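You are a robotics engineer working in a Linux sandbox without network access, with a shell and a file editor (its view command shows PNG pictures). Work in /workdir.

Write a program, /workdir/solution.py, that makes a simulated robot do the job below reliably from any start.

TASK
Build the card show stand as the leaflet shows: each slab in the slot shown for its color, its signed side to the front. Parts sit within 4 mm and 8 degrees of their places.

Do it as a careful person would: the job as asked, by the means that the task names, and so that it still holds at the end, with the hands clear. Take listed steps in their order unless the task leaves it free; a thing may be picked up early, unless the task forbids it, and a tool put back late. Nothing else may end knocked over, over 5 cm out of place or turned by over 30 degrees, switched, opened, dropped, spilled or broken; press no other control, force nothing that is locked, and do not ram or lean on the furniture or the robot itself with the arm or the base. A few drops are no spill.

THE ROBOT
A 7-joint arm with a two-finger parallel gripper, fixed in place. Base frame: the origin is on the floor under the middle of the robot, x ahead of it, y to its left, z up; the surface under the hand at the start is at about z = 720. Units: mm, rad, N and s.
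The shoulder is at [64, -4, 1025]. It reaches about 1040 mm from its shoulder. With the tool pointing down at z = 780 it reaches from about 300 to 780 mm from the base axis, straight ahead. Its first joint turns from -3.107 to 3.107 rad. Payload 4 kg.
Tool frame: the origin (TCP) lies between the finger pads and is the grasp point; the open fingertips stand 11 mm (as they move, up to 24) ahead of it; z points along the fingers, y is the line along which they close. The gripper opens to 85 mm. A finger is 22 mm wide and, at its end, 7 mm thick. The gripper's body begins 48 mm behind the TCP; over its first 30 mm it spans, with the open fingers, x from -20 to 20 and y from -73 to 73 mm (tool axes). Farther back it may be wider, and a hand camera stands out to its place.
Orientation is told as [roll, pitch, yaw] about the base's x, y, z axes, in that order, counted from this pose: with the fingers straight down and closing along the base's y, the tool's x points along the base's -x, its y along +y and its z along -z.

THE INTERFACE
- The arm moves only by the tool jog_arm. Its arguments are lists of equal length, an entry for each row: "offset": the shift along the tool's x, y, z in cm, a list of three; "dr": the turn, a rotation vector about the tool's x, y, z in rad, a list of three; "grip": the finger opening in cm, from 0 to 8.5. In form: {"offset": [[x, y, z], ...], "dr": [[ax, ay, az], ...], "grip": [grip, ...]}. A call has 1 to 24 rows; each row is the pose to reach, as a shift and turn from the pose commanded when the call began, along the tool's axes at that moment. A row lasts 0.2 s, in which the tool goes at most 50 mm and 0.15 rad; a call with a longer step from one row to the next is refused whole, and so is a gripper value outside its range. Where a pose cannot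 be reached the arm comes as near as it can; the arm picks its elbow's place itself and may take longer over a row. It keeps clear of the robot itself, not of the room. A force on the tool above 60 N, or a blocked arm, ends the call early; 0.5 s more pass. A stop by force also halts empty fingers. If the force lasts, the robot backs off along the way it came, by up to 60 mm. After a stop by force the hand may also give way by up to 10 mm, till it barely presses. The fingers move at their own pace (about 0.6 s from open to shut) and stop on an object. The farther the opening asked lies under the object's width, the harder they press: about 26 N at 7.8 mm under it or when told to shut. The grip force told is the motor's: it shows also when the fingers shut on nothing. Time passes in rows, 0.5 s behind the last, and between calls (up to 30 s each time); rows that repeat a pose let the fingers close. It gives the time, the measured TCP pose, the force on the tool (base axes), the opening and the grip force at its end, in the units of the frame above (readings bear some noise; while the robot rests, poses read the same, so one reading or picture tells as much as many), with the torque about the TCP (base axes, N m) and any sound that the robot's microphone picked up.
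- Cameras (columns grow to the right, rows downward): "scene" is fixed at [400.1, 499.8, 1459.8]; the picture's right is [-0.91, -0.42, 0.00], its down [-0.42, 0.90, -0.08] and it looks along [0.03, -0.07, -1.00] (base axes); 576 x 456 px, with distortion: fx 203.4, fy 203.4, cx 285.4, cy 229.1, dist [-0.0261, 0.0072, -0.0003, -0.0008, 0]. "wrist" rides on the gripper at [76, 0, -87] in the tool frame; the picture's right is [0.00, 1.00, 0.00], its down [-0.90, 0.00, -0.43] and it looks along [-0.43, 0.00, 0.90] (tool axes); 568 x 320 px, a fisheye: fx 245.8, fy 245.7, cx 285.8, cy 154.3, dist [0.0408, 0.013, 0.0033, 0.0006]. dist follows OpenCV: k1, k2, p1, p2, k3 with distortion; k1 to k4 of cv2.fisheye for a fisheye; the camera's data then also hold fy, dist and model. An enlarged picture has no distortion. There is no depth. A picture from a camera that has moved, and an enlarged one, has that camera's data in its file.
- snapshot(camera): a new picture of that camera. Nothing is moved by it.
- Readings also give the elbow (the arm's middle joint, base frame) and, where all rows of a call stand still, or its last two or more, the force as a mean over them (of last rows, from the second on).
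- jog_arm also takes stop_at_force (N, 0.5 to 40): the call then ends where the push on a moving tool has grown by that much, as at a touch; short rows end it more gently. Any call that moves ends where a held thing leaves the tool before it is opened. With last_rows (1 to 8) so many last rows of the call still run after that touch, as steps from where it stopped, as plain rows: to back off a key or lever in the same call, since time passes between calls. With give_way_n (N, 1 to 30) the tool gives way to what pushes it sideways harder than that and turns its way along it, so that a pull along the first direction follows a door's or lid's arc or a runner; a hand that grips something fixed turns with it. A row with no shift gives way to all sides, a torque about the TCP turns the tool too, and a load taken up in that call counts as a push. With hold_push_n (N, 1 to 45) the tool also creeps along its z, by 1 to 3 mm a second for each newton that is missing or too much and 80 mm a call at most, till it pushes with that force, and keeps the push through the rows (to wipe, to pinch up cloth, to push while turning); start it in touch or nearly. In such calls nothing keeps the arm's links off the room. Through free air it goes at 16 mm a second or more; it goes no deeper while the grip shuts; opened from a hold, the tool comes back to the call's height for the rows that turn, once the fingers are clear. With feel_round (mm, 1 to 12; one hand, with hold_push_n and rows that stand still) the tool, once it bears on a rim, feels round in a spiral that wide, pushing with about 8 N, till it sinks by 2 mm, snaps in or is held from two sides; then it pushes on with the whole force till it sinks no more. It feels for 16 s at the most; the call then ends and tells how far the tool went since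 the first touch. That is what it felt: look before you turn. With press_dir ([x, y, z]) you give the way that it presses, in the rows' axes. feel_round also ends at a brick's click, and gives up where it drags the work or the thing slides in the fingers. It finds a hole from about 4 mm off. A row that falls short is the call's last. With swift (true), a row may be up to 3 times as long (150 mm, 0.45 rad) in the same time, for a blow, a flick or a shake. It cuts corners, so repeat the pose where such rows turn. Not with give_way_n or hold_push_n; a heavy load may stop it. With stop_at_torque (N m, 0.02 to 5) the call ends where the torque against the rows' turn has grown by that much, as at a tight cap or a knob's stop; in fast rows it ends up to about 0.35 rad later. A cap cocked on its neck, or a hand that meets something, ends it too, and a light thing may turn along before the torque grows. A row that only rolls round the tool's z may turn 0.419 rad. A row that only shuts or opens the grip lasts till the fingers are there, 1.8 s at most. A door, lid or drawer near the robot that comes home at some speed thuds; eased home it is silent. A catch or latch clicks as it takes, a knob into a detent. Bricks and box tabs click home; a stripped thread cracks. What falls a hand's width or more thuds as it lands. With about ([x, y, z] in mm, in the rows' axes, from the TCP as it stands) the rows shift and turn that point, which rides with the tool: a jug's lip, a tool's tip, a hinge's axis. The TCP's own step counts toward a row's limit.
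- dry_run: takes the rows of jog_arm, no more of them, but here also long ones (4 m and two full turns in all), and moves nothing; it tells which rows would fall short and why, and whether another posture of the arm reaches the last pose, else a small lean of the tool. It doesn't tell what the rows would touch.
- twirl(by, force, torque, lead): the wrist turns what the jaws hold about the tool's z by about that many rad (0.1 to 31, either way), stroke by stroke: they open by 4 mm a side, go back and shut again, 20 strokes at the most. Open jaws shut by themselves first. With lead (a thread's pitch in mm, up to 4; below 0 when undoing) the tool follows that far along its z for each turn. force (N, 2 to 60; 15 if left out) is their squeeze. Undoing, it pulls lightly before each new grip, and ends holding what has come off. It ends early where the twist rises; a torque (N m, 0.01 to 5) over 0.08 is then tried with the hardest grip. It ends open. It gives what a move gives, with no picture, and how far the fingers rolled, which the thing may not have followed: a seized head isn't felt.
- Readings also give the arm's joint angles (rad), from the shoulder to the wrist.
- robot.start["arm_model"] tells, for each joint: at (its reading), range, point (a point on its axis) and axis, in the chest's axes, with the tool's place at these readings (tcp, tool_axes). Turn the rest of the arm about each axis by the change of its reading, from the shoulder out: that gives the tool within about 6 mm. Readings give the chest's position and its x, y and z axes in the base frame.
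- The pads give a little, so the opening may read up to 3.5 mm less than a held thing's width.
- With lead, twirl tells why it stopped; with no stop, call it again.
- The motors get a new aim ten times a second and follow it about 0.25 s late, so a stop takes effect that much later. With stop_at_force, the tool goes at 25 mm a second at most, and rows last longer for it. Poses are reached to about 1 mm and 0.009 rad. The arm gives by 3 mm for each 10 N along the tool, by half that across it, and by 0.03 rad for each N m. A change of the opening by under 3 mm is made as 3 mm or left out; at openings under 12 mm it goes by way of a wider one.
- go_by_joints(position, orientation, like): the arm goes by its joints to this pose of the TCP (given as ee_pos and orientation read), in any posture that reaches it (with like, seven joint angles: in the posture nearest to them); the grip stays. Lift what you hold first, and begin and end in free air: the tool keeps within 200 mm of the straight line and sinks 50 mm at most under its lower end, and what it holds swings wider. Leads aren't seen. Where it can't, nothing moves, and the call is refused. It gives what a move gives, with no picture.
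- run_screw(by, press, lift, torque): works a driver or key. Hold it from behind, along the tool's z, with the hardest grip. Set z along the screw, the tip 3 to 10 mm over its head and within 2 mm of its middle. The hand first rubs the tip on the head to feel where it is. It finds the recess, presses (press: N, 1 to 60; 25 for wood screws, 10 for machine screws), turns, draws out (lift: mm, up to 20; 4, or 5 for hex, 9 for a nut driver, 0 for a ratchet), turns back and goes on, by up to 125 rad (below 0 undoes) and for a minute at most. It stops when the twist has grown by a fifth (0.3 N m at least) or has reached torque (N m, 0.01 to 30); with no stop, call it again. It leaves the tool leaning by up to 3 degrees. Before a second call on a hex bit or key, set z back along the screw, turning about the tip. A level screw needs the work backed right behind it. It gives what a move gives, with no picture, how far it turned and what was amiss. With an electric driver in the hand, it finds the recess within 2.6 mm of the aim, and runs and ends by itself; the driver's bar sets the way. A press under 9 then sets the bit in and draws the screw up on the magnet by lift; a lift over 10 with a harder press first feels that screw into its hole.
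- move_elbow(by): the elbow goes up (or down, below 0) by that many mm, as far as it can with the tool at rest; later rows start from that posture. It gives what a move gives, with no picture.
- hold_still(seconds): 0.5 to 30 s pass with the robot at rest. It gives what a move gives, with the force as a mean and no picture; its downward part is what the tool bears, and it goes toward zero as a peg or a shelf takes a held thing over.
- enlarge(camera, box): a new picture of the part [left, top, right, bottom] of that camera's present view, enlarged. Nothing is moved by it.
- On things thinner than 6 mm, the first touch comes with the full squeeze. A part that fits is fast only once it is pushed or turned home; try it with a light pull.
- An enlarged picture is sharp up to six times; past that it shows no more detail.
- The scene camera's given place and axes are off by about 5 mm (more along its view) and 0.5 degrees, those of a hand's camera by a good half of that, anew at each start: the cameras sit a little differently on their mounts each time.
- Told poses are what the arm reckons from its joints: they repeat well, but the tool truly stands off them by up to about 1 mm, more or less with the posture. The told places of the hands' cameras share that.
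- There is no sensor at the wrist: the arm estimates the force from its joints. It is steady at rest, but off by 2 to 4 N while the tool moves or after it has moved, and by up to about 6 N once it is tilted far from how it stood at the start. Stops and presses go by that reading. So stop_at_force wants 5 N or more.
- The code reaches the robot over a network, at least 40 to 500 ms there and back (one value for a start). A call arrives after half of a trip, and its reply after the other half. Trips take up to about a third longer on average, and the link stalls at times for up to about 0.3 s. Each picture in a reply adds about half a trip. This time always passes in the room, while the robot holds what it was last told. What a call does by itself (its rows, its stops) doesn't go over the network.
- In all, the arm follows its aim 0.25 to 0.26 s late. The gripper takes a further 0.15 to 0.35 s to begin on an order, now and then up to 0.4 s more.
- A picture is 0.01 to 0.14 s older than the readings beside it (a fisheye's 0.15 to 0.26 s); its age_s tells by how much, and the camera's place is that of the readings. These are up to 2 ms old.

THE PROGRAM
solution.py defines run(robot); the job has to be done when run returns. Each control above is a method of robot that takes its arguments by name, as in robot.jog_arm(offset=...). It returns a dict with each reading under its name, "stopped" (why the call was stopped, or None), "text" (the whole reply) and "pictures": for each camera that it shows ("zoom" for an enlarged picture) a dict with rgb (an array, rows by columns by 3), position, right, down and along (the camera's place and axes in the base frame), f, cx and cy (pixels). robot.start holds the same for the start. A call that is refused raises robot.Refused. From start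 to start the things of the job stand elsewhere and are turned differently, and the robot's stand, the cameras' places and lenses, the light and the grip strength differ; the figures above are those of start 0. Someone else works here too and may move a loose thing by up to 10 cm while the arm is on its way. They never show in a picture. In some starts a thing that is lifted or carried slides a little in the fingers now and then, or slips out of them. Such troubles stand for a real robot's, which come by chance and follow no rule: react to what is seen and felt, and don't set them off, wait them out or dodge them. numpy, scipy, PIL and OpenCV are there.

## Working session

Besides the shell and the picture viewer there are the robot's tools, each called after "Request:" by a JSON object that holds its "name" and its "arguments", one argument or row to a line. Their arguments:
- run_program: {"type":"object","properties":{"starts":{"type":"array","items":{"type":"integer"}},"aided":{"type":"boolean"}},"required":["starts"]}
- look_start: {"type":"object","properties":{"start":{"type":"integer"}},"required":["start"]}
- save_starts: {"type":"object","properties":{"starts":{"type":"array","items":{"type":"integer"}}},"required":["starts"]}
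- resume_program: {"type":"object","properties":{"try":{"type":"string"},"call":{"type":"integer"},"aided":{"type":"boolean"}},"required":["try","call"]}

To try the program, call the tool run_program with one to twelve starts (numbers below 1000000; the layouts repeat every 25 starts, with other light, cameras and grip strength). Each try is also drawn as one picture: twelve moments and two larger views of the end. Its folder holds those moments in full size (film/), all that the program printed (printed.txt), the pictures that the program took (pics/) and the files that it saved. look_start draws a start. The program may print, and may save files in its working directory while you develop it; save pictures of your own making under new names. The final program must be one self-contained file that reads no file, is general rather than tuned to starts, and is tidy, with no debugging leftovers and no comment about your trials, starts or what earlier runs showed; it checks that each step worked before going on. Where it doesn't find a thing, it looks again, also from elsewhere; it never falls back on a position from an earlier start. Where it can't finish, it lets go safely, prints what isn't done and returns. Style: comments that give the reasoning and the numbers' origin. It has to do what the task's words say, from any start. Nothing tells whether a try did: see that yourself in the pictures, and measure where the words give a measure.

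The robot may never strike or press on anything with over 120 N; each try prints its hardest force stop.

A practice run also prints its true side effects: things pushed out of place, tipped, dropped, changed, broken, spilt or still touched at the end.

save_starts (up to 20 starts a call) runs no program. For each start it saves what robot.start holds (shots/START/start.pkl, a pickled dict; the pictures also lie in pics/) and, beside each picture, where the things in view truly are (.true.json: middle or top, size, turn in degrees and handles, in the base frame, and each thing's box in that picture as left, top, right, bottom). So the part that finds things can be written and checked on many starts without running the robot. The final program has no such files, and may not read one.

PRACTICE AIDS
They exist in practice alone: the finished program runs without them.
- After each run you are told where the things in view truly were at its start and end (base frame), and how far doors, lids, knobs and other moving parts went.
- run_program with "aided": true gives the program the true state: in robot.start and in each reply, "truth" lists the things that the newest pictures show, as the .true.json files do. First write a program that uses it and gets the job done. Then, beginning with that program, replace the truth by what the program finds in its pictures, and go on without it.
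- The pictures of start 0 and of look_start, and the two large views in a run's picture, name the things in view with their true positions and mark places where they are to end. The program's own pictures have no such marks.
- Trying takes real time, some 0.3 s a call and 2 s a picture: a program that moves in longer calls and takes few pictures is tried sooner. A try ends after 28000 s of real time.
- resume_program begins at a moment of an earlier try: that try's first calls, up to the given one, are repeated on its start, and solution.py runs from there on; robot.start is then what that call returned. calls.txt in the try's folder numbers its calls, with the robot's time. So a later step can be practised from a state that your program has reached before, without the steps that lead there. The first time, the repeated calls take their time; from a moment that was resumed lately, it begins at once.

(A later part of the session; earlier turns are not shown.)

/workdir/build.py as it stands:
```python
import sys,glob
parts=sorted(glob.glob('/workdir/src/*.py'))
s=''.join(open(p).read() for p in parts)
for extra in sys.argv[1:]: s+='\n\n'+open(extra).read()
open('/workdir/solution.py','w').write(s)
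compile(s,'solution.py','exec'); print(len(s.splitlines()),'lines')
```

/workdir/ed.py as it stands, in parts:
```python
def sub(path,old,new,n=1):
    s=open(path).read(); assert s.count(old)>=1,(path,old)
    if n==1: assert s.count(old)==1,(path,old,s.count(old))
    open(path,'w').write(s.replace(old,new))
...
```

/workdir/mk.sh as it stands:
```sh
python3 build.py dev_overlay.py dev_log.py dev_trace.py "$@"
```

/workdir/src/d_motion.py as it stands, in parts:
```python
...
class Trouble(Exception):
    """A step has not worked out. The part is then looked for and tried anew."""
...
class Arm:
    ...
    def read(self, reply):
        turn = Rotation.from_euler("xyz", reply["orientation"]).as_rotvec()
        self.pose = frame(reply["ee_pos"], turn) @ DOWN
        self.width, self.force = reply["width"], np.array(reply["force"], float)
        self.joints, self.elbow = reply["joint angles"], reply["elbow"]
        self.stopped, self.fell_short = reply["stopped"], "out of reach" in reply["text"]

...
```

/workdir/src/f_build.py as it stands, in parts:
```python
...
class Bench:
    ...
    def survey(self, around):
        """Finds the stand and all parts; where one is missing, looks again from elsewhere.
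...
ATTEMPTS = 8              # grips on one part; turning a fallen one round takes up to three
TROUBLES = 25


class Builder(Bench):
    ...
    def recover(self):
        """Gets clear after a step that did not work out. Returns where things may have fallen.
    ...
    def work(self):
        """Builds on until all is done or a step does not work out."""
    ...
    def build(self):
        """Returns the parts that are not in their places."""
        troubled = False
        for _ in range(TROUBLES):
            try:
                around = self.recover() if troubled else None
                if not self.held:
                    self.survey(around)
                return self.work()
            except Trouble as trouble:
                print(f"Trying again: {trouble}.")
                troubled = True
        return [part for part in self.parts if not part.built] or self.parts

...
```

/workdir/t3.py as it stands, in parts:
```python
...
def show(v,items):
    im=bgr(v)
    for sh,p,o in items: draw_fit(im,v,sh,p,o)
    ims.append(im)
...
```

```bash
cd /workdir && cat src/c_vision.py
```

```text
# ----------------------------------------------------------------------------
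# Pictures
# ----------------------------------------------------------------------------
class View:
    """An enlarged picture of the hand camera. mount is the camera's pose in the tool's axes."""

    def __init__(self, picture, mount, tool, width, gain=None):
        self.rgb = picture["rgb"].astype(np.float32)
        self.size = np.array(self.rgb.shape[1::-1])
        self.focal, self.centre = picture["f"], np.array([picture["cx"], picture["cy"]], float)
        self.pose, self.tool = tool @ mount, tool
        # Of the hand, only the palm and the fingers can be in the way.
        self.fingers = hand(width).near((-20, -99, -95), (20, 99, 99)).at(tool)
        self.gain = np.ones(3) if gain is None else gain
        self._tones, self._colours = None, {}

    @property
    def eye(self):
        return self.pose[:3, 3]

    def pixels(self, points, pose=None):
        pose = self.pose if pose is None else pose
        seen = (np.asarray(points, float) - pose[:3, 3]) @ pose[:3, :3]
        return seen[..., :2] / np.maximum(seen[..., 2:], 1e-3) * self.focal + self.centre

    def rays(self, pixels):
        flat = (np.asarray(pixels, float) - self.centre) / self.focal
        return unit(np.c_[flat, np.ones(len(flat))] @ self.pose[:3, :3].T)

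    def ranges(self, solid):
        """For each pixel, how far away this solid is; worked out on every fourth pixel."""
        columns, rows = np.meshgrid(*(np.arange(1.5, size, 4) for size in self.size))
        far = solid.depth(self.eye, self.eye + self.rays(np.c_[columns.ravel(), rows.ravel()]))
        return far.reshape(rows.shape).repeat(4, 0).repeat(4, 1)

    def at_height(self, pixels, z):
        """Where the rays through these pixels meet a level plane; nan if they do not."""
        rays = self.rays(pixels)
        far = (z - self.eye[2]) / np.where(rays[:, 2] < -1e-3, rays[:, 2], np.nan)
        return self.eye + rays * far[:, None]

    def shows(self, pixels, margin=2):
        return np.all((pixels > margin) & (pixels < self.size - 1 - margin), axis=-1)

    def grain(self, point):
        """The size of a pixel at that point, in mm."""
        return (point - self.eye) @ self.pose[:3, 2] / self.focal

    def lookup(self, layer, pixels):
        column = np.clip(np.rint(pixels[..., 0]), 0, self.size[0] - 1).astype(int)
        row = np.clip(np.rint(pixels[..., 1]), 0, self.size[1] - 1).astype(int)
        return layer[row, column]

    @property
    def tones(self):
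        """Log brightness and two log colour ratios: edges then look alike in any light.

        Colour counts more, as shadows change mostly the brightness.
        """
        if self._tones is None:
            r, g, b = np.log(cv2.GaussianBlur(self.rgb, (0, 0), 0.6) + 14).transpose(2, 0, 1)
            self._tones = np.dstack([(r + g + b) / 3, 1.6 * (r - g), (r + g) / 2 - b])
        return self._tones

    def colour(self, name):
        """How much each pixel looks like this colour, from 0 to 1."""
        if name not in self._colours:
            rgb = cv2.GaussianBlur(self.rgb, (0, 0), 0.7) * self.gain.astype(np.float32)
            hue, saturation, value = cv2.split(cv2.cvtColor(rgb / 255, cv2.COLOR_RGB2HSV))
            if name == "pale":
                self._colours[name] = np.clip((0.27 - saturation) / 0.08, 0, 1)
                return self._colours[name]
            middle, spread = HUES[name]
            off = np.abs((hue - middle + 180) % 360 - 180) / spread
            # The table's wood has a saturation of 0.4, and hues near it need more to count.
            least = {"orange": 0.52, "yellow": 0.52, "oak": 0.42, "walnut": 0.15}.get(name, 0.17)
            self._colours[name] = (np.clip((1.25 - off) / 0.5, 0, 1)
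                                   * np.clip((saturation - least) / 0.12, 0, 1)
                                   * np.clip((value - 0.06) / 0.06, 0, 1))
        return self._colours[name]

    def filled(self, name, gap):
        """The same, with gaps of so many mm closed: slots, labels, shadows, things on top."""
        size = int(gap * self.focal / (self.eye[2] - TABLE)) | 1
        return cv2.morphologyEx(cv2.medianBlur(self.colour(name), 5), cv2.MORPH_CLOSE, np.ones((size, size)))

    def balance(self):
        """Channel gains that undo the colour cast, taken from the table's wood."""
        hue, saturation, value = cv2.split(cv2.cvtColor(self.rgb / 255, cv2.COLOR_RGB2HSV))
        wood = ((hue > 25) & (hue < 58) & (saturation > 0.2) & (saturation < 0.6)
                & (value > 0.3) & (value < 0.97))
        if wood.sum() < 500:
            return np.ones(3)
        gain = TABLE_RGB / np.median(self.rgb[wood], axis=0)
        return gain / gain.mean()


# ----------------------------------------------------------------------------
# Laying a model over a picture
# ----------------------------------------------------------------------------
def outline(shape, eyes, chosen=slice(None)):
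    """The edges as seen from each eye (given in the part's axes).

    Returns their points, the direction from the part (or from a hole's rim) outward
    across the line of sight, whether they face the eye, and whether they stand against
    what is behind the part rather than between two of its faces.
    """
    point, tangent = shape.point[chosen], shape.tangent[chosen]
    first, second, rim = shape.first[chosen], shape.second[chosen], shape.rim[chosen]
    sight = unit(eyes[:, None] - point)
    a, b = dot(sight, first), dot(sight, second)
    facing = np.where(rim, a > 0.25, (a > 0.02) | (b > 0.02))
    border = rim | (a <= 0.02) | (b <= 0.02)
    corner = np.where(rim[:, None], second, first + second)
    across = unit(np.cross(tangent, sight))
    across *= np.where(dot(across, corner) < 0, -1, 1)[..., None]
    # A rounded edge shows where the line of sight grazes it.
    graze = np.where(border[..., None], across, unit(corner))
    return point + shape.radius[chosen, None] * (graze - corner), across, facing, border


def contrast(view, shape, poses, step, chosen, by_colour=0.0, ranges=None):
    """For many poses at once: how strongly the picture changes across the chosen edges.

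    The two sides are probed `step` mm off, so a pose that far out still scores. by_colour
    (0 to 1) is how much it counts that the part's own colour ends there. ranges: how far
    away the things are that may hide it.
    """
    rim, firm, scores = shape.rim[chosen], ~shape.faint[chosen], []
    for batch in np.array_split(poses, 1 + len(poses) * len(chosen) // 200000):
        turns, places = batch[:, :3, :3], batch[:, :3, 3]
        eyes = np.einsum("kji,kj->ki", turns, view.eye - places)
        point, across, facing, border = outline(shape, eyes, chosen)
        point = point @ turns.transpose(0, 2, 1) + places[:, None]
        across = across @ turns.transpose(0, 2, 1)
        reach = np.maximum(step, 1.2 * view.grain(point))[..., None]
        inner = view.pixels(point - across * np.minimum(reach, 3.0 if shape.kind == "slab" else 99))
        outer = view.pixels(point + across * reach)
        change = view.lookup(view.tones, inner) - view.lookup(view.tones, outer)
        change = np.where(rim, change[..., 0], np.sqrt(dot(change, change)))
        value = np.clip(change, 0, None) / (np.abs(change) + 0.25)
        if by_colour:
            inside, outside = (view.lookup(view.colour(shape.colour), at) for at in (inner, outer))
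            ending = np.where(rim, inside * np.clip(change / 0.5, 0, 1), inside - outside)
            value += by_colour * firm * (ending - value)
        value *= view.shows(outer)
        if ranges is not None:
            value *= view.lookup(ranges, inner) > norm(point - view.eye, axis=-1) - 10
        counted = facing & border
        scores.append((value * counted).sum(1) / (counted.sum(1) + 1e-6))
    return np.concatenate(scores)


def scatter(pose, pivot, steps):
    """The pose moved by each row of steps: a shift and a turn in the pivot's axes.

    The pivot is a pose in the part's axes.
    """
    moves = np.tile(np.eye(4), (len(steps), 1, 1))
    moves[:, :3, :3] = Rotation.from_rotvec(steps[:, 3:]).as_matrix()
    moves[:, :3, 3] = steps[:, :3]
    return pose @ pivot @ moves @ inv(pivot)


def level(pose, point):
    """A pivot at this point of a part that has the room's axes."""
    return inv(pose) @ frame(put(pose, point))


def visible(view, shape, pose, others):
    """The edge samples that nothing hides: their numbers, points, outward directions, kinds."""
    eye = put(inv(pose), view.eye)
    point, across, facing, border = (a[0] for a in outline(shape, eye[None]))
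    chosen = np.flatnonzero(facing & view.shows(view.pixels(put(pose, point)), 4))
    there = put(pose, point[chosen])
    lifted = point[chosen] + 0.5 * unit(eye - point[chosen])
    hidden = (shape.body.hides(eye, lifted) | view.fingers.hides(view.eye, there, 0.8)
              | others.hides(view.eye, put(pose, lifted), 0.2))
    chosen = chosen[~hidden]
    return chosen, point[chosen], across[chosen], border[chosen]


def climb(view, shape, pose, spread, others=Solid(), pivot=None, by_colour=0.0):
    """The best-scoring pose within the spread (shifts and turns in the pivot's axes)."""
    chosen = visible(view, shape, pose, others)[0]
    chosen = chosen[~shape.faint[chosen]]
    if len(chosen) < 8:
        return pose, 0.0
    chosen = chosen[::1 + len(chosen) // 110]
    pivot = level(pose, shape.point[chosen].mean(0)) if pivot is None else pivot
    spread = np.array(spread, float)
    lever = np.median(norm(shape.point[chosen] - pivot[:3, 3], axis=1))
    size = max(spread[:3].max(), spread[3:].max() * lever)
    dice = np.random.default_rng(0)
    steps = dice.uniform(-1, 1, (1500, 6)) * spread
    steps[0] = 0
    for shrink in (0.22, 0.11, 0.055, 0.03):
        score = contrast(view, shape, scatter(pose, pivot, steps), max(0.4, size * shrink),
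                         chosen, by_colour)
        # Among equals, the pose nearest to the expected one wins.
        score -= 0.02 * ((steps / (spread + 1e-9)) ** 2).max(1)
        best = steps[np.argsort(-score)[:12]]
        steps = np.repeat(best, 40, axis=0) + dice.normal(0, 0.7, (480, 6)) * spread * shrink
        steps[::40] = best
    return scatter(pose, pivot, best[:1])[0], score.max()


class Sighting:
    """The picture's edges near the model's, found to a fraction of a pixel."""

    def __init__(self, view, shape, pose, others, reach):
        self.view = view
        chosen, self.point, across, self.border = visible(view, shape, pose, others)
        self.rim, self.faint, self.clear = shape.rim[chosen], shape.faint[chosen], shape.clear[chosen]
        # The samples of one edge share its errors: together they count as two or three.
        number = shape.edge_number[chosen]
        count = np.bincount(number)[number]
        self.share = 3 / (count + 4)
        there = put(pose, self.point)
        at = view.pixels(there)
        along = unit(view.pixels(put(pose, self.point + shape.tangent[chosen])) - at)
        self.normal = along[:, ::-1] * [1, -1]
        outward = view.pixels(put(pose, self.point + across)) - at
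        self.normal *= np.where((outward * self.normal).sum(1, keepdims=True) < 0, -1, 1)
        self.grain = view.grain(there)
        self.found, self.strength = at, np.zeros(len(at))
        if not len(at):
            return
        limit = np.maximum(reach / self.grain, 1.5)[:, None]
        span = max(np.ceil(limit.max()) + 2, 8)
        offsets = np.arange(-span, span + 0.1, 0.5)
        line = at[:, None] + self.normal[:, None] * offsets[:, None]
        strip = np.stack([line + along[:, None] * k for k in (-1.5, 0, 1.5)])
        profile = np.stack([map_coordinates(view.tones[..., c], [strip[..., 1], strip[..., 0]],
                                            order=1, mode="nearest").mean(0) for c in range(3)], -1)
        # Log tones pull an edge toward its dark side, so it is located on plain ones.
        plain = np.stack([map_coordinates(view.rgb[..., c], [strip[..., 1], strip[..., 0]],
                                          order=1, mode="nearest").mean(0) for c in range(3)], -1)
        slope = 2 * gaussian_filter1d(profile, 1.4, axis=1, order=1)
        steep = norm(gaussian_filter1d(plain, 1.6, axis=1, order=1), axis=-1)
        strength = np.where(self.rim[:, None], -slope[..., 0], norm(slope, axis=-1))
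        peak = (steep >= np.roll(steep, 1, 1)) & (steep > np.roll(steep, -1, 1))
        merit = np.clip(strength, 0, 0.15) * peak * np.clip(1 - 0.7 * (offsets / limit) ** 2, 0, 1)
        merit[np.abs(offsets) > limit] = 0
        rows, top = np.arange(len(at)), np.clip(merit.argmax(1), 1, len(offsets) - 2)
        left, middle, right = (steep[rows, top + k] for k in (-1, 0, 1))
        fraction = np.clip(0.5 * (left - right) / (left - 2 * middle + right - 1e-9), -1, 1)
        self.found = at + self.normal * (offsets[top] + 0.5 * fraction)[:, None]
        # The picture's grain, as the slope in the calmer stretches of the same line.
        calm = np.percentile(norm(slope, axis=-1), 25, axis=1)
        self.strength = np.where(merit[rows, top] > 0, strength[rows, top] - 1.5 * calm, 0)

    def misses(self, pose, camera=None):
        """From each model edge to the edge found, in mm."""
        at = self.view.pixels(put(pose, self.point), camera)
        return ((self.found - at) * self.normal).sum(1) * self.grain

    def weights(self):
        """One over each miss's scatter. Noise gives slopes of 0.01 a pixel, edges 0.03 to 0.3."""
        scatter_mm = np.hypot(0.3 * self.grain, 0.12) * np.where(self.border, 1, 2.5)
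        return np.clip((self.strength - 0.008) / 0.035, 0, 1) / scatter_mm

    def agreement(self, pose, faint_too=False):
        """How much of the model's outline the picture confirms, and of how much."""
        firm = (self.border & ~(self.clear if faint_too else self.faint)) * np.sqrt(self.share)
        near = np.abs(self.misses(pose)) < np.maximum(0.6, 0.9 * self.grain)
        return firm @ (near & (self.strength > 0.018)), firm.sum()


def solve(misses, seen, prior, start, tolerance):
    """Robust least squares with a Gaussian prior of these widths round zero.

    misses gives the misses of the sightings `seen`; those well over the tolerance (mm)
    are taken for other edges and count less and less.
    """
    weights = np.concatenate([s.weights() for s in seen])
    share = np.concatenate([s.share for s in seen])
    grain = np.concatenate([s.grain for s in seen])
    values, free = start.copy(), np.flatnonzero(prior > 0)
    for ease in (1.0, 0.7, 0.5, 0.4):
        now = misses(values)
        slopes = np.zeros((len(now), len(free)))
        for column, k in enumerate(free):
            nudged = values.copy()
            nudged[k] += prior[k] * 1e-3
            slopes[:, column] = (misses(nudged) - now) / 1e-3
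        trust = share * weights ** 2 / (1 + (now / np.maximum(tolerance * ease, grain)) ** 2) ** 2
        normal = slopes.T @ (slopes * trust[:, None]) + np.eye(len(free))
        pull = slopes.T @ (now * trust) + values[free] / prior[free]
        values[free] -= np.linalg.solve(normal, pull) * prior[free]
    return values


def fit(views, shape, pose, prior, others=Solid(), pivot=None, reach=2.5):
    """Refines a pose that is right to within `reach` mm.

    prior: how far it may be out (shifts and turns in the pivot's axes; 0 is fixed).
    Returns the pose and its mark: the share of its edges that the pictures confirm.
    """
    pivot = level(pose, shape.middle) if pivot is None else pivot
    prior, values = np.array(prior, float), np.zeros(6)

    def moved(step):
        return scatter(pose, pivot, step[None])[0]

    for limit in (reach, min(reach, 1.5), min(reach, 1.0)):
        seen = [Sighting(view, shape, moved(values), others, limit) for view in views]
        if sum((s.weights() > 0).sum() for s in seen) < 8:
            return pose, 0.0
        values = solve(lambda step: np.concatenate([s.misses(moved(step)) for s in seen]),
                       seen, prior, values, limit)
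    good, total = np.sum([s.agreement(moved(values)) for s in seen], axis=0)
    return moved(values), good / max(total, 6)


def resting(shift, turn, sag=0.5):
    """A prior for a part that rests on something: it may slide, and turn about the vertical."""
    return np.array([shift, shift, sag, 0.004 * sag, 0.004 * sag, turn])


# ----------------------------------------------------------------------------
# Finding parts
# ----------------------------------------------------------------------------
def socket(shape, pose):
    """What hides the foot of a post or slab that stands as in the kit."""
    if shape.kind == "post" and upright(pose):
        return Solid([box(15, 15, (-20, -0.3))]).at(pose)
    if shape.kind == "slab" and upright(pose):
        return Solid([box(45, 8, (-2, RACK_DEEP))]).at(pose)
    return Solid()


def candidates(view, shape, others, around, count):
    """Searches a picture for a part that stands as in the kit, at any place and heading."""
    large = shape.kind in ("base", "tray")
    rows, columns = np.nonzero((view.filled(shape.colour, 50) if large else view.colour(shape.colour)) > 0.5)
    standing = frame(Z * shape.stands)
    anchor = put(standing, shape.point[~shape.faint].mean(0))
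    spots = view.at_height(np.c_[columns, rows], anchor[2])
    far = norm(spots[:, :2], axis=1)
    spots = spots[(far > 280) & (far < 950)]             # the table within reach
    if around is not None:
        spots = spots[norm(spots[:, :2] - around[:2], axis=1) < 130]
    if len(spots) < 5:
        return []
    extent = (shape.high - shape.low)[:2]
    cell = 9.0 if large else 5.0 if shape.kind == "rail" else 3.5
    while True:
        cells = np.unique(np.rint(spots[:, :2] / cell), axis=0) * cell
        if len(cells) <= 2500:
            break
        cell *= 1.2
    turn = min(0.2, 2.6 * cell / extent.max())
    headings = np.arange(0, np.pi / 2 if shape.kind == "post" else np.pi, turn)
    poses = np.array([[turned(standing, Z * a, anchor) for a in headings]] * len(cells))
    poses[..., :2, 3] += (cells - anchor[:2])[:, None]
    poses = poses.reshape(-1, 4, 4)
    buried = (shape.kind == "post") & (shape.point[:, 2] < 0.5)
    chosen = np.flatnonzero(~shape.faint & ~shape.rim & ~buried)
    score = contrast(view, shape, poses, 0.8 * cell, chosen[::1 + len(chosen) // 48], 1.0)
    found, places = [], poses[:, :3, :3] @ shape.middle + poses[:, :3, 3]
    for _ in range(2 * count):
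        best = score.argmax()
        if score[best] < 0.1:
            break
        flips = (0, np.pi) if shape.kind == "base" else (0,)
        found.append(max((climb(view, shape, turned(poses[best], Z * a, places[best]),
                                resting(1.5 * cell, 1.5 * turn, 0), others, by_colour=1.0)
                          for a in flips), key=lambda f: f[1]))
        score[norm(places - places[best], axis=1) < max(20, extent.min() * 0.7)] = 0
    return sorted(found, key=lambda f: -f[1])[:count]


def support(view, shape, pose, others):
    """What share of the part's outline the view shows, and how well its colour ends there."""
    chosen, point, across, border = visible(view, shape, pose, others)
    firm = border & ~shape.faint[chosen] & ~shape.rim[chosen]
    _, _, facing, outer = outline(shape, put(inv(pose), view.eye)[None])
    whole = (facing & outer & ~shape.faint & ~shape.rim).sum()
    if firm.sum() < 8:
        return 0.0, 0.0
    inside, outside = (view.lookup(view.colour(shape.colour),
                                   view.pixels(put(pose, point[firm] + off * across[firm])))
                       for off in (-2.5, 4.0))
    return firm.sum() / whole, np.clip(inside - outside, 0, 1).mean()


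def confirm(views, shape, pose, others):
    """The pose refined on all views that show the part, and how well they bear it out."""
    rated = [(view, *support(view, shape, pose, others)) for view in views]
    rated = [r for r in rated if r[1] > 0.3]
    if not rated:
        return pose, 0.0
    pose = fit([r[0] for r in rated], shape, pose, resting(4, 0.08), others, reach=4)[0]
    # Between views the arm's reckoning is out by a millimetre, so each gets that much slack.
    marks = []
    for view, _, _ in rated:
        own, mark = fit([view], shape, pose, resting(1, 0.01), others)
        marks.append(mark * min(1, support(view, shape, own, others)[1] / 0.4))
    # What only one view shows, or only in part, counts less.
    shares = np.array([r[1] for r in rated])
    return pose, shares @ marks / (shares.sum() + 0.4)


def find(views, shape, others, wanted=1, around=None):
    """The poses of the `wanted` best-confirmed parts that stand as in the kit."""
    def middle(pose):
        return put(pose, shape.middle)

    tried, found = [], []
    for view in sorted(views, key=lambda v: -v.colour(shape.colour).sum()):
        for pose, score in candidates(view, shape, others, around, wanted + 2):
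            same = any(norm(middle(pose) - middle(p)) < 3 and pose[:3, 0] @ p[:3, 0] > 0.99
                       for p in tried)
            if score > 0.3 and not same:
                tried.append(pose)
                pose, mark = confirm(views, shape, pose, others + socket(shape, pose))
                if mark > 0.45 and others.distance(middle(pose)[None])[0] > 0:
                    found.append((pose, mark))
        found.sort(key=lambda f: -f[1])
        found = [f for k, f in enumerate(found)
                 if all(norm(middle(f[0]) - middle(g[0])) > 20 for g in found[:k])]
        if len(found) >= wanted and found[wanted - 1][1] > 0.68:
            break
    return [pose for pose, _ in found[:wanted]]


VOXEL = 6.0
FLOOR = Solid([box(3000, 3000, (TABLE - 100, TABLE))])


def stains(views, colour, others, alike, around, span):
    """A grid of points over the table, and how surely each has this colour from all sides.

    `alike` are known things of that colour: in front of them the colour tells little.
    """
    across = np.arange(-span, span, VOXEL)
    grid = np.stack(np.meshgrid(around[0] + across, around[1] + across,
                                np.arange(TABLE + 3, TABLE + 290, VOXEL), indexing="ij"), -1)
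    points = grid.reshape(-1, 3)
    hits, telling, seen = np.zeros((3, len(points)))
    for view in views:
        pixels, far = view.pixels(points), view.ranges(others + view.fingers + FLOOR)
        k = np.flatnonzero(view.shows(pixels))
        k = k[view.lookup(far, pixels[k]) > norm(points[k] - view.eye, axis=1)]
        seen[k] += 1
        hits[k] += view.lookup(view.filled(colour, 30), pixels[k])
        telling[k] += view.lookup(view.filled(colour, 0) * (view.ranges(alike) > far + 1), pixels[k])
    value = hits / (seen + 0.5) * np.minimum(0.6 + 0.27 * telling, 1) * (hits > 1.3)
    return grid, value.reshape(grid.shape[:3])


def guesses(shape, grid, value, around, dice):
    """Random poses whose bulk fills points of the part's colour. Most lie on a face."""
    points = grid.reshape(-1, 3)
    chance = ((value > 0.4) * value ** 4).ravel() / (1 + (norm((points - around)[:, :2], axis=1) / 150) ** 4)
    if not chance.any():
        return np.zeros((0, 4, 4))
    count = 400000
    faces = {"post": [Y, Y, Y, Z], "rail": [Z, Z, Z, X, 2 * X], "slab": [X, X, Y, 0 * Z]}[shape.kind]
    turns = (Rotation.from_rotvec(Z * dice.uniform(0, 2 * np.pi, (count, 1)))
             * Rotation.from_rotvec(dice.normal(size=(count, 3)) * dice.choice([0, 0, 0.15, 1], (count, 1)))
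             * Rotation.from_rotvec(dice.choice(faces, count) * np.pi / 2)).as_matrix()
    at = points[dice.choice(len(points), count, p=chance / chance.sum())] + dice.uniform(-3, 3, (count, 3))
    inner = np.outer([-0.85, -0.45, 0, 0.45, 0.85], shape.half * (shape.half == shape.half.max()))
    cells = (at[:, None] + inner @ turns.transpose(0, 2, 1) - points[0]) / VOXEL
    fill = map_coordinates(value, cells.transpose(2, 0, 1), order=0).mean(1)
    best = np.argsort(-fill - dice.uniform(0, 0.15, count))[:40000]
    poses = np.tile(np.eye(4), (len(best), 1, 1))
    poses[:, :3, :3], poses[:, :3, 3] = turns[best], at[best] - turns[best] @ shape.core
    return poses


def sinking(shape, poses, others, holes, count=40):
    """How deep each pose reaches into other things or the table, their holes apart."""
    dots = shape.solid.dots()
    corners = np.array(list(itertools.product(*zip(shape.low, shape.high))))
    dots = np.vstack([dots[::1 + len(dots) // count], dots[norm(dots[:, None] - corners, axis=2).argmin(0)]])
    points = (dots @ poses[:, :3, :3].transpose(0, 2, 1) + poses[:, None, :3, 3]).reshape(-1, 3)
    deep = -(others + FLOOR).near(points.min(0), points.max(0)).distance(points)
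    inside = deep > 0
    deep[inside] = np.minimum(deep[inside], holes.distance(points[inside]))
    return np.maximum(deep.reshape(len(poses), -1).max(1), 0)


def hunt(views, shape, others, alike, holes, around, span):
    """Searches several views for a part that may lie in any way. Returns its pose and mark.

    The best of the guesses are varied at random, round after round, in ever smaller steps.
    """
    dice = np.random.default_rng(0)
    poses = guesses(shape, *stains(views, shape.colour, others, alike, around, span), around, dice)
    if not len(poses):
        return None, 0.0
    ranges = [view.ranges(others + view.fingers) for view in views]
    edges, pivot = np.flatnonzero(~shape.clear), frame(shape.core)
    levers = np.array([norm(np.cross(shape.point[edges] - shape.core, axis), axis=1).mean()
                       for axis in (X, Y, Z)])
    flips = [turned(np.eye(4), X * np.pi * k / 2, shape.core)
             for k in ((0, 1, 2, 3) if shape.kind == "rail" else (0, 2))]
    for step, count, kept in ((3.5, 48, 500), (3.0, 70, 300), (2.2, 90, 200), (1.6, 110, 200), (1.2, 110, 100)):
        chosen = dice.choice(edges, min(count, len(edges)), replace=False)
        score = sum(contrast(view, shape, poses, step, chosen, 0.5, far) for view, far in zip(views, ranges))
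        best = np.argsort(-score)[:8 * kept]
        poses = poses[best]
        score = score[best] / (1 + (sinking(shape, poses, others, holes) / (6 * step)) ** 2)
        poses = poses[np.argsort(-score)]
        # No one place and direction may crowd out the others.
        kinds = np.rint(np.c_[(poses[:, :3, :3] @ shape.middle + poses[:, :3, 3]) / 25, poses[:, :3, 2]])
        kinds = np.unique(kinds, axis=0, return_inverse=True)[1].ravel()
        rank = np.tril(kinds[:, None] == kinds).sum(1)
        leaders, poses = poses[rank == 1], poses[rank <= kept // 12][:kept]
        steps = dice.normal(0, step, (20 * len(poses), 6)) / np.r_[1, 1, 1, levers]
        steps *= dice.choice([0.2, 0.5, 1.5], steps.shape) * (np.arange(len(steps)) % 20 > 0)[:, None]
        poses = np.vstack([np.repeat(poses, 20, axis=0) @ scatter(np.eye(4), pivot, steps),
                           *(poses @ flip for flip in flips[1:])])

    def rated(pose):
        pose = fit(views, shape, pose, [2, 2, 2, *(2 / levers)], others, pivot, 2.5)[0]
        good, total = borne_out(views, shape, pose, others)
        # A thing at rest neither reaches into another nor hangs in the air.
        unreal = max(sinking(shape, pose[None], others, holes, 200)[0],
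                     shape.solid.at(pose).gap(others + FLOOR))
        good /= 1 + (unreal / 8) ** 2
        return good - 0.35 * total, pose, good / (total + 15)

    best = max((rated(pose @ flip) for pose in leaders[:5] for flip in flips), key=lambda f: f[0])
    _, pose, mark = max([best] + [rated(best[1] @ flip) for flip in flips], key=lambda f: f[0])
    # Its height is known better from what it rests on than from the pictures.
    lifts = np.linspace(-2.5, 2.5, 21)
    free = sinking(shape, np.array([shifted(pose, Z * lift) for lift in lifts]), others, holes, 200) < 0.1
    return shifted(pose, Z * lifts[free.argmax()] * (free[-1] and not free[0])), mark


def borne_out(views, shape, pose, others, faint_too=True):
    """How much of a part's outline the views confirm, each with a little slack, and of how much."""
    sums = np.zeros(2)
    for view in views:
        own = fit([view], shape, pose, resting(0.6, 0.004), others, reach=1.5)[0]
        sums += Sighting(view, shape, own, others, 1.0).agreement(own, faint_too)
    return sums


def signed_side(view, shape, pose, others):
    """1 if a slab's -y side is the signed one, -1 if the other is, 0 if the view can't tell.

    That side has a white label on the lower half of the cap; the back is plain. The label's
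    place is compared with the band above it, so that glare on the cap does not deceive.
    """
    pose, mark = fit([view], shape, pose, [2, 1, 0.5, 0.02, 0.002, 0.03], others, np.eye(4))
    squareness = unit(view.eye - put(pose, Z * SLAB_HIGH)) @ pose[:3, 1]
    side = int(np.sign(squareness))
    spots = put(pose, list(itertools.product(np.linspace(-26, 26, 14), [3.5 * side],
                                             SLAB_HIGH - CAP + np.array([7, 11, 23]))))
    pixels = view.pixels(spots)
    seen = view.shows(pixels) & ~(others + view.fingers).hides(view.eye, spots, 1.0)
    seen = seen.reshape(-1, 3).all(1)
    if mark < 0.5 or abs(squareness) < 0.35 or seen.sum() < 7:
        return 0
    hues = view.lookup(view.tones, pixels)[:, 1:].reshape(-1, 3, 2)[seen]
    band = np.median(hues[:, 2], axis=0)
    left = np.median(hues[:, :2] @ band) / (band @ band)      # the share of the colour left
    return side if left > 0.72 else -side if left < 0.5 else 0
```

```bash
cd /workdir && cat ed.py && python3 - <<'E'
exec(open('ed.py').read())
sub(F,'''        troubled = False
        for _ in range(TROUBLES):
            try:
                around = self.recover() if troubled else None
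                if not self.held:
                    self.survey(around)
                return self.work()
            except Trouble as trouble:
''','''        troubled, searches = False, 0
        for _ in range(TROUBLES):
            try:
                around = self.recover() if troubled else None
                if not self.held:
                    self.survey(around)
                missing = self.work()
                # With the other parts out of the way, one that was hidden may show.
                unseen = [part.name for part in missing if part.pose is None]
                if not unseen or searches == SEARCHES:
                    return missing
                searches += 1
                raise Trouble(f"the {unseen[0]} was not found")
            except Trouble as trouble:
''')
sub(F,'''TROUBLES = 25
''','''TROUBLES, SEARCHES = 25, 2    # fresh starts in all, and for parts that were not found
''')
E
cp -r src src_v4; sh mk.sh dev_drop.py; tail -8 dev_trace.py
```

```text
def sub(path,old,new,n=1):
    s=open(path).read(); assert s.count(old)>=1,(path,old)
    if n==1: assert s.count(old)==1,(path,old,s.count(old))
    open(path,'w').write(s.replace(old,new))
def cut(path,start,end,new=''):
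    s=open(path).read(); i=s.index(start); j=s.index(end,i) if end else len(s)
    open(path,'w').write(s[:i]+new+s[j:])
A,B,C,D,E_,F=['/workdir/src/'+n+'.py' for n in ('a_geom','b_parts','c_vision','d_motion','e_plan','f_build')]
2535 lines
    except Exception: _say(traceback.format_exc(),loud=True)
    _say('done, real %.0f s, cpu %.0f s'%(_time.time()-t,_time.process_time()),loud=True)

_re=Arm.raise_elbow
def raise_elbow(self):
    e,p=self.elbow,self.pose; _re(self)
    if e!=self.elbow and _robot.n<90: _say('  elbow',e[2],self.elbow[2],'%.0f'%elbow_for(self.aim)[0][2],_rel(p,self.pose),_rel(self.aim,self.pose),self.stopped)
Arm.raise_elbow=raise_elbow
```

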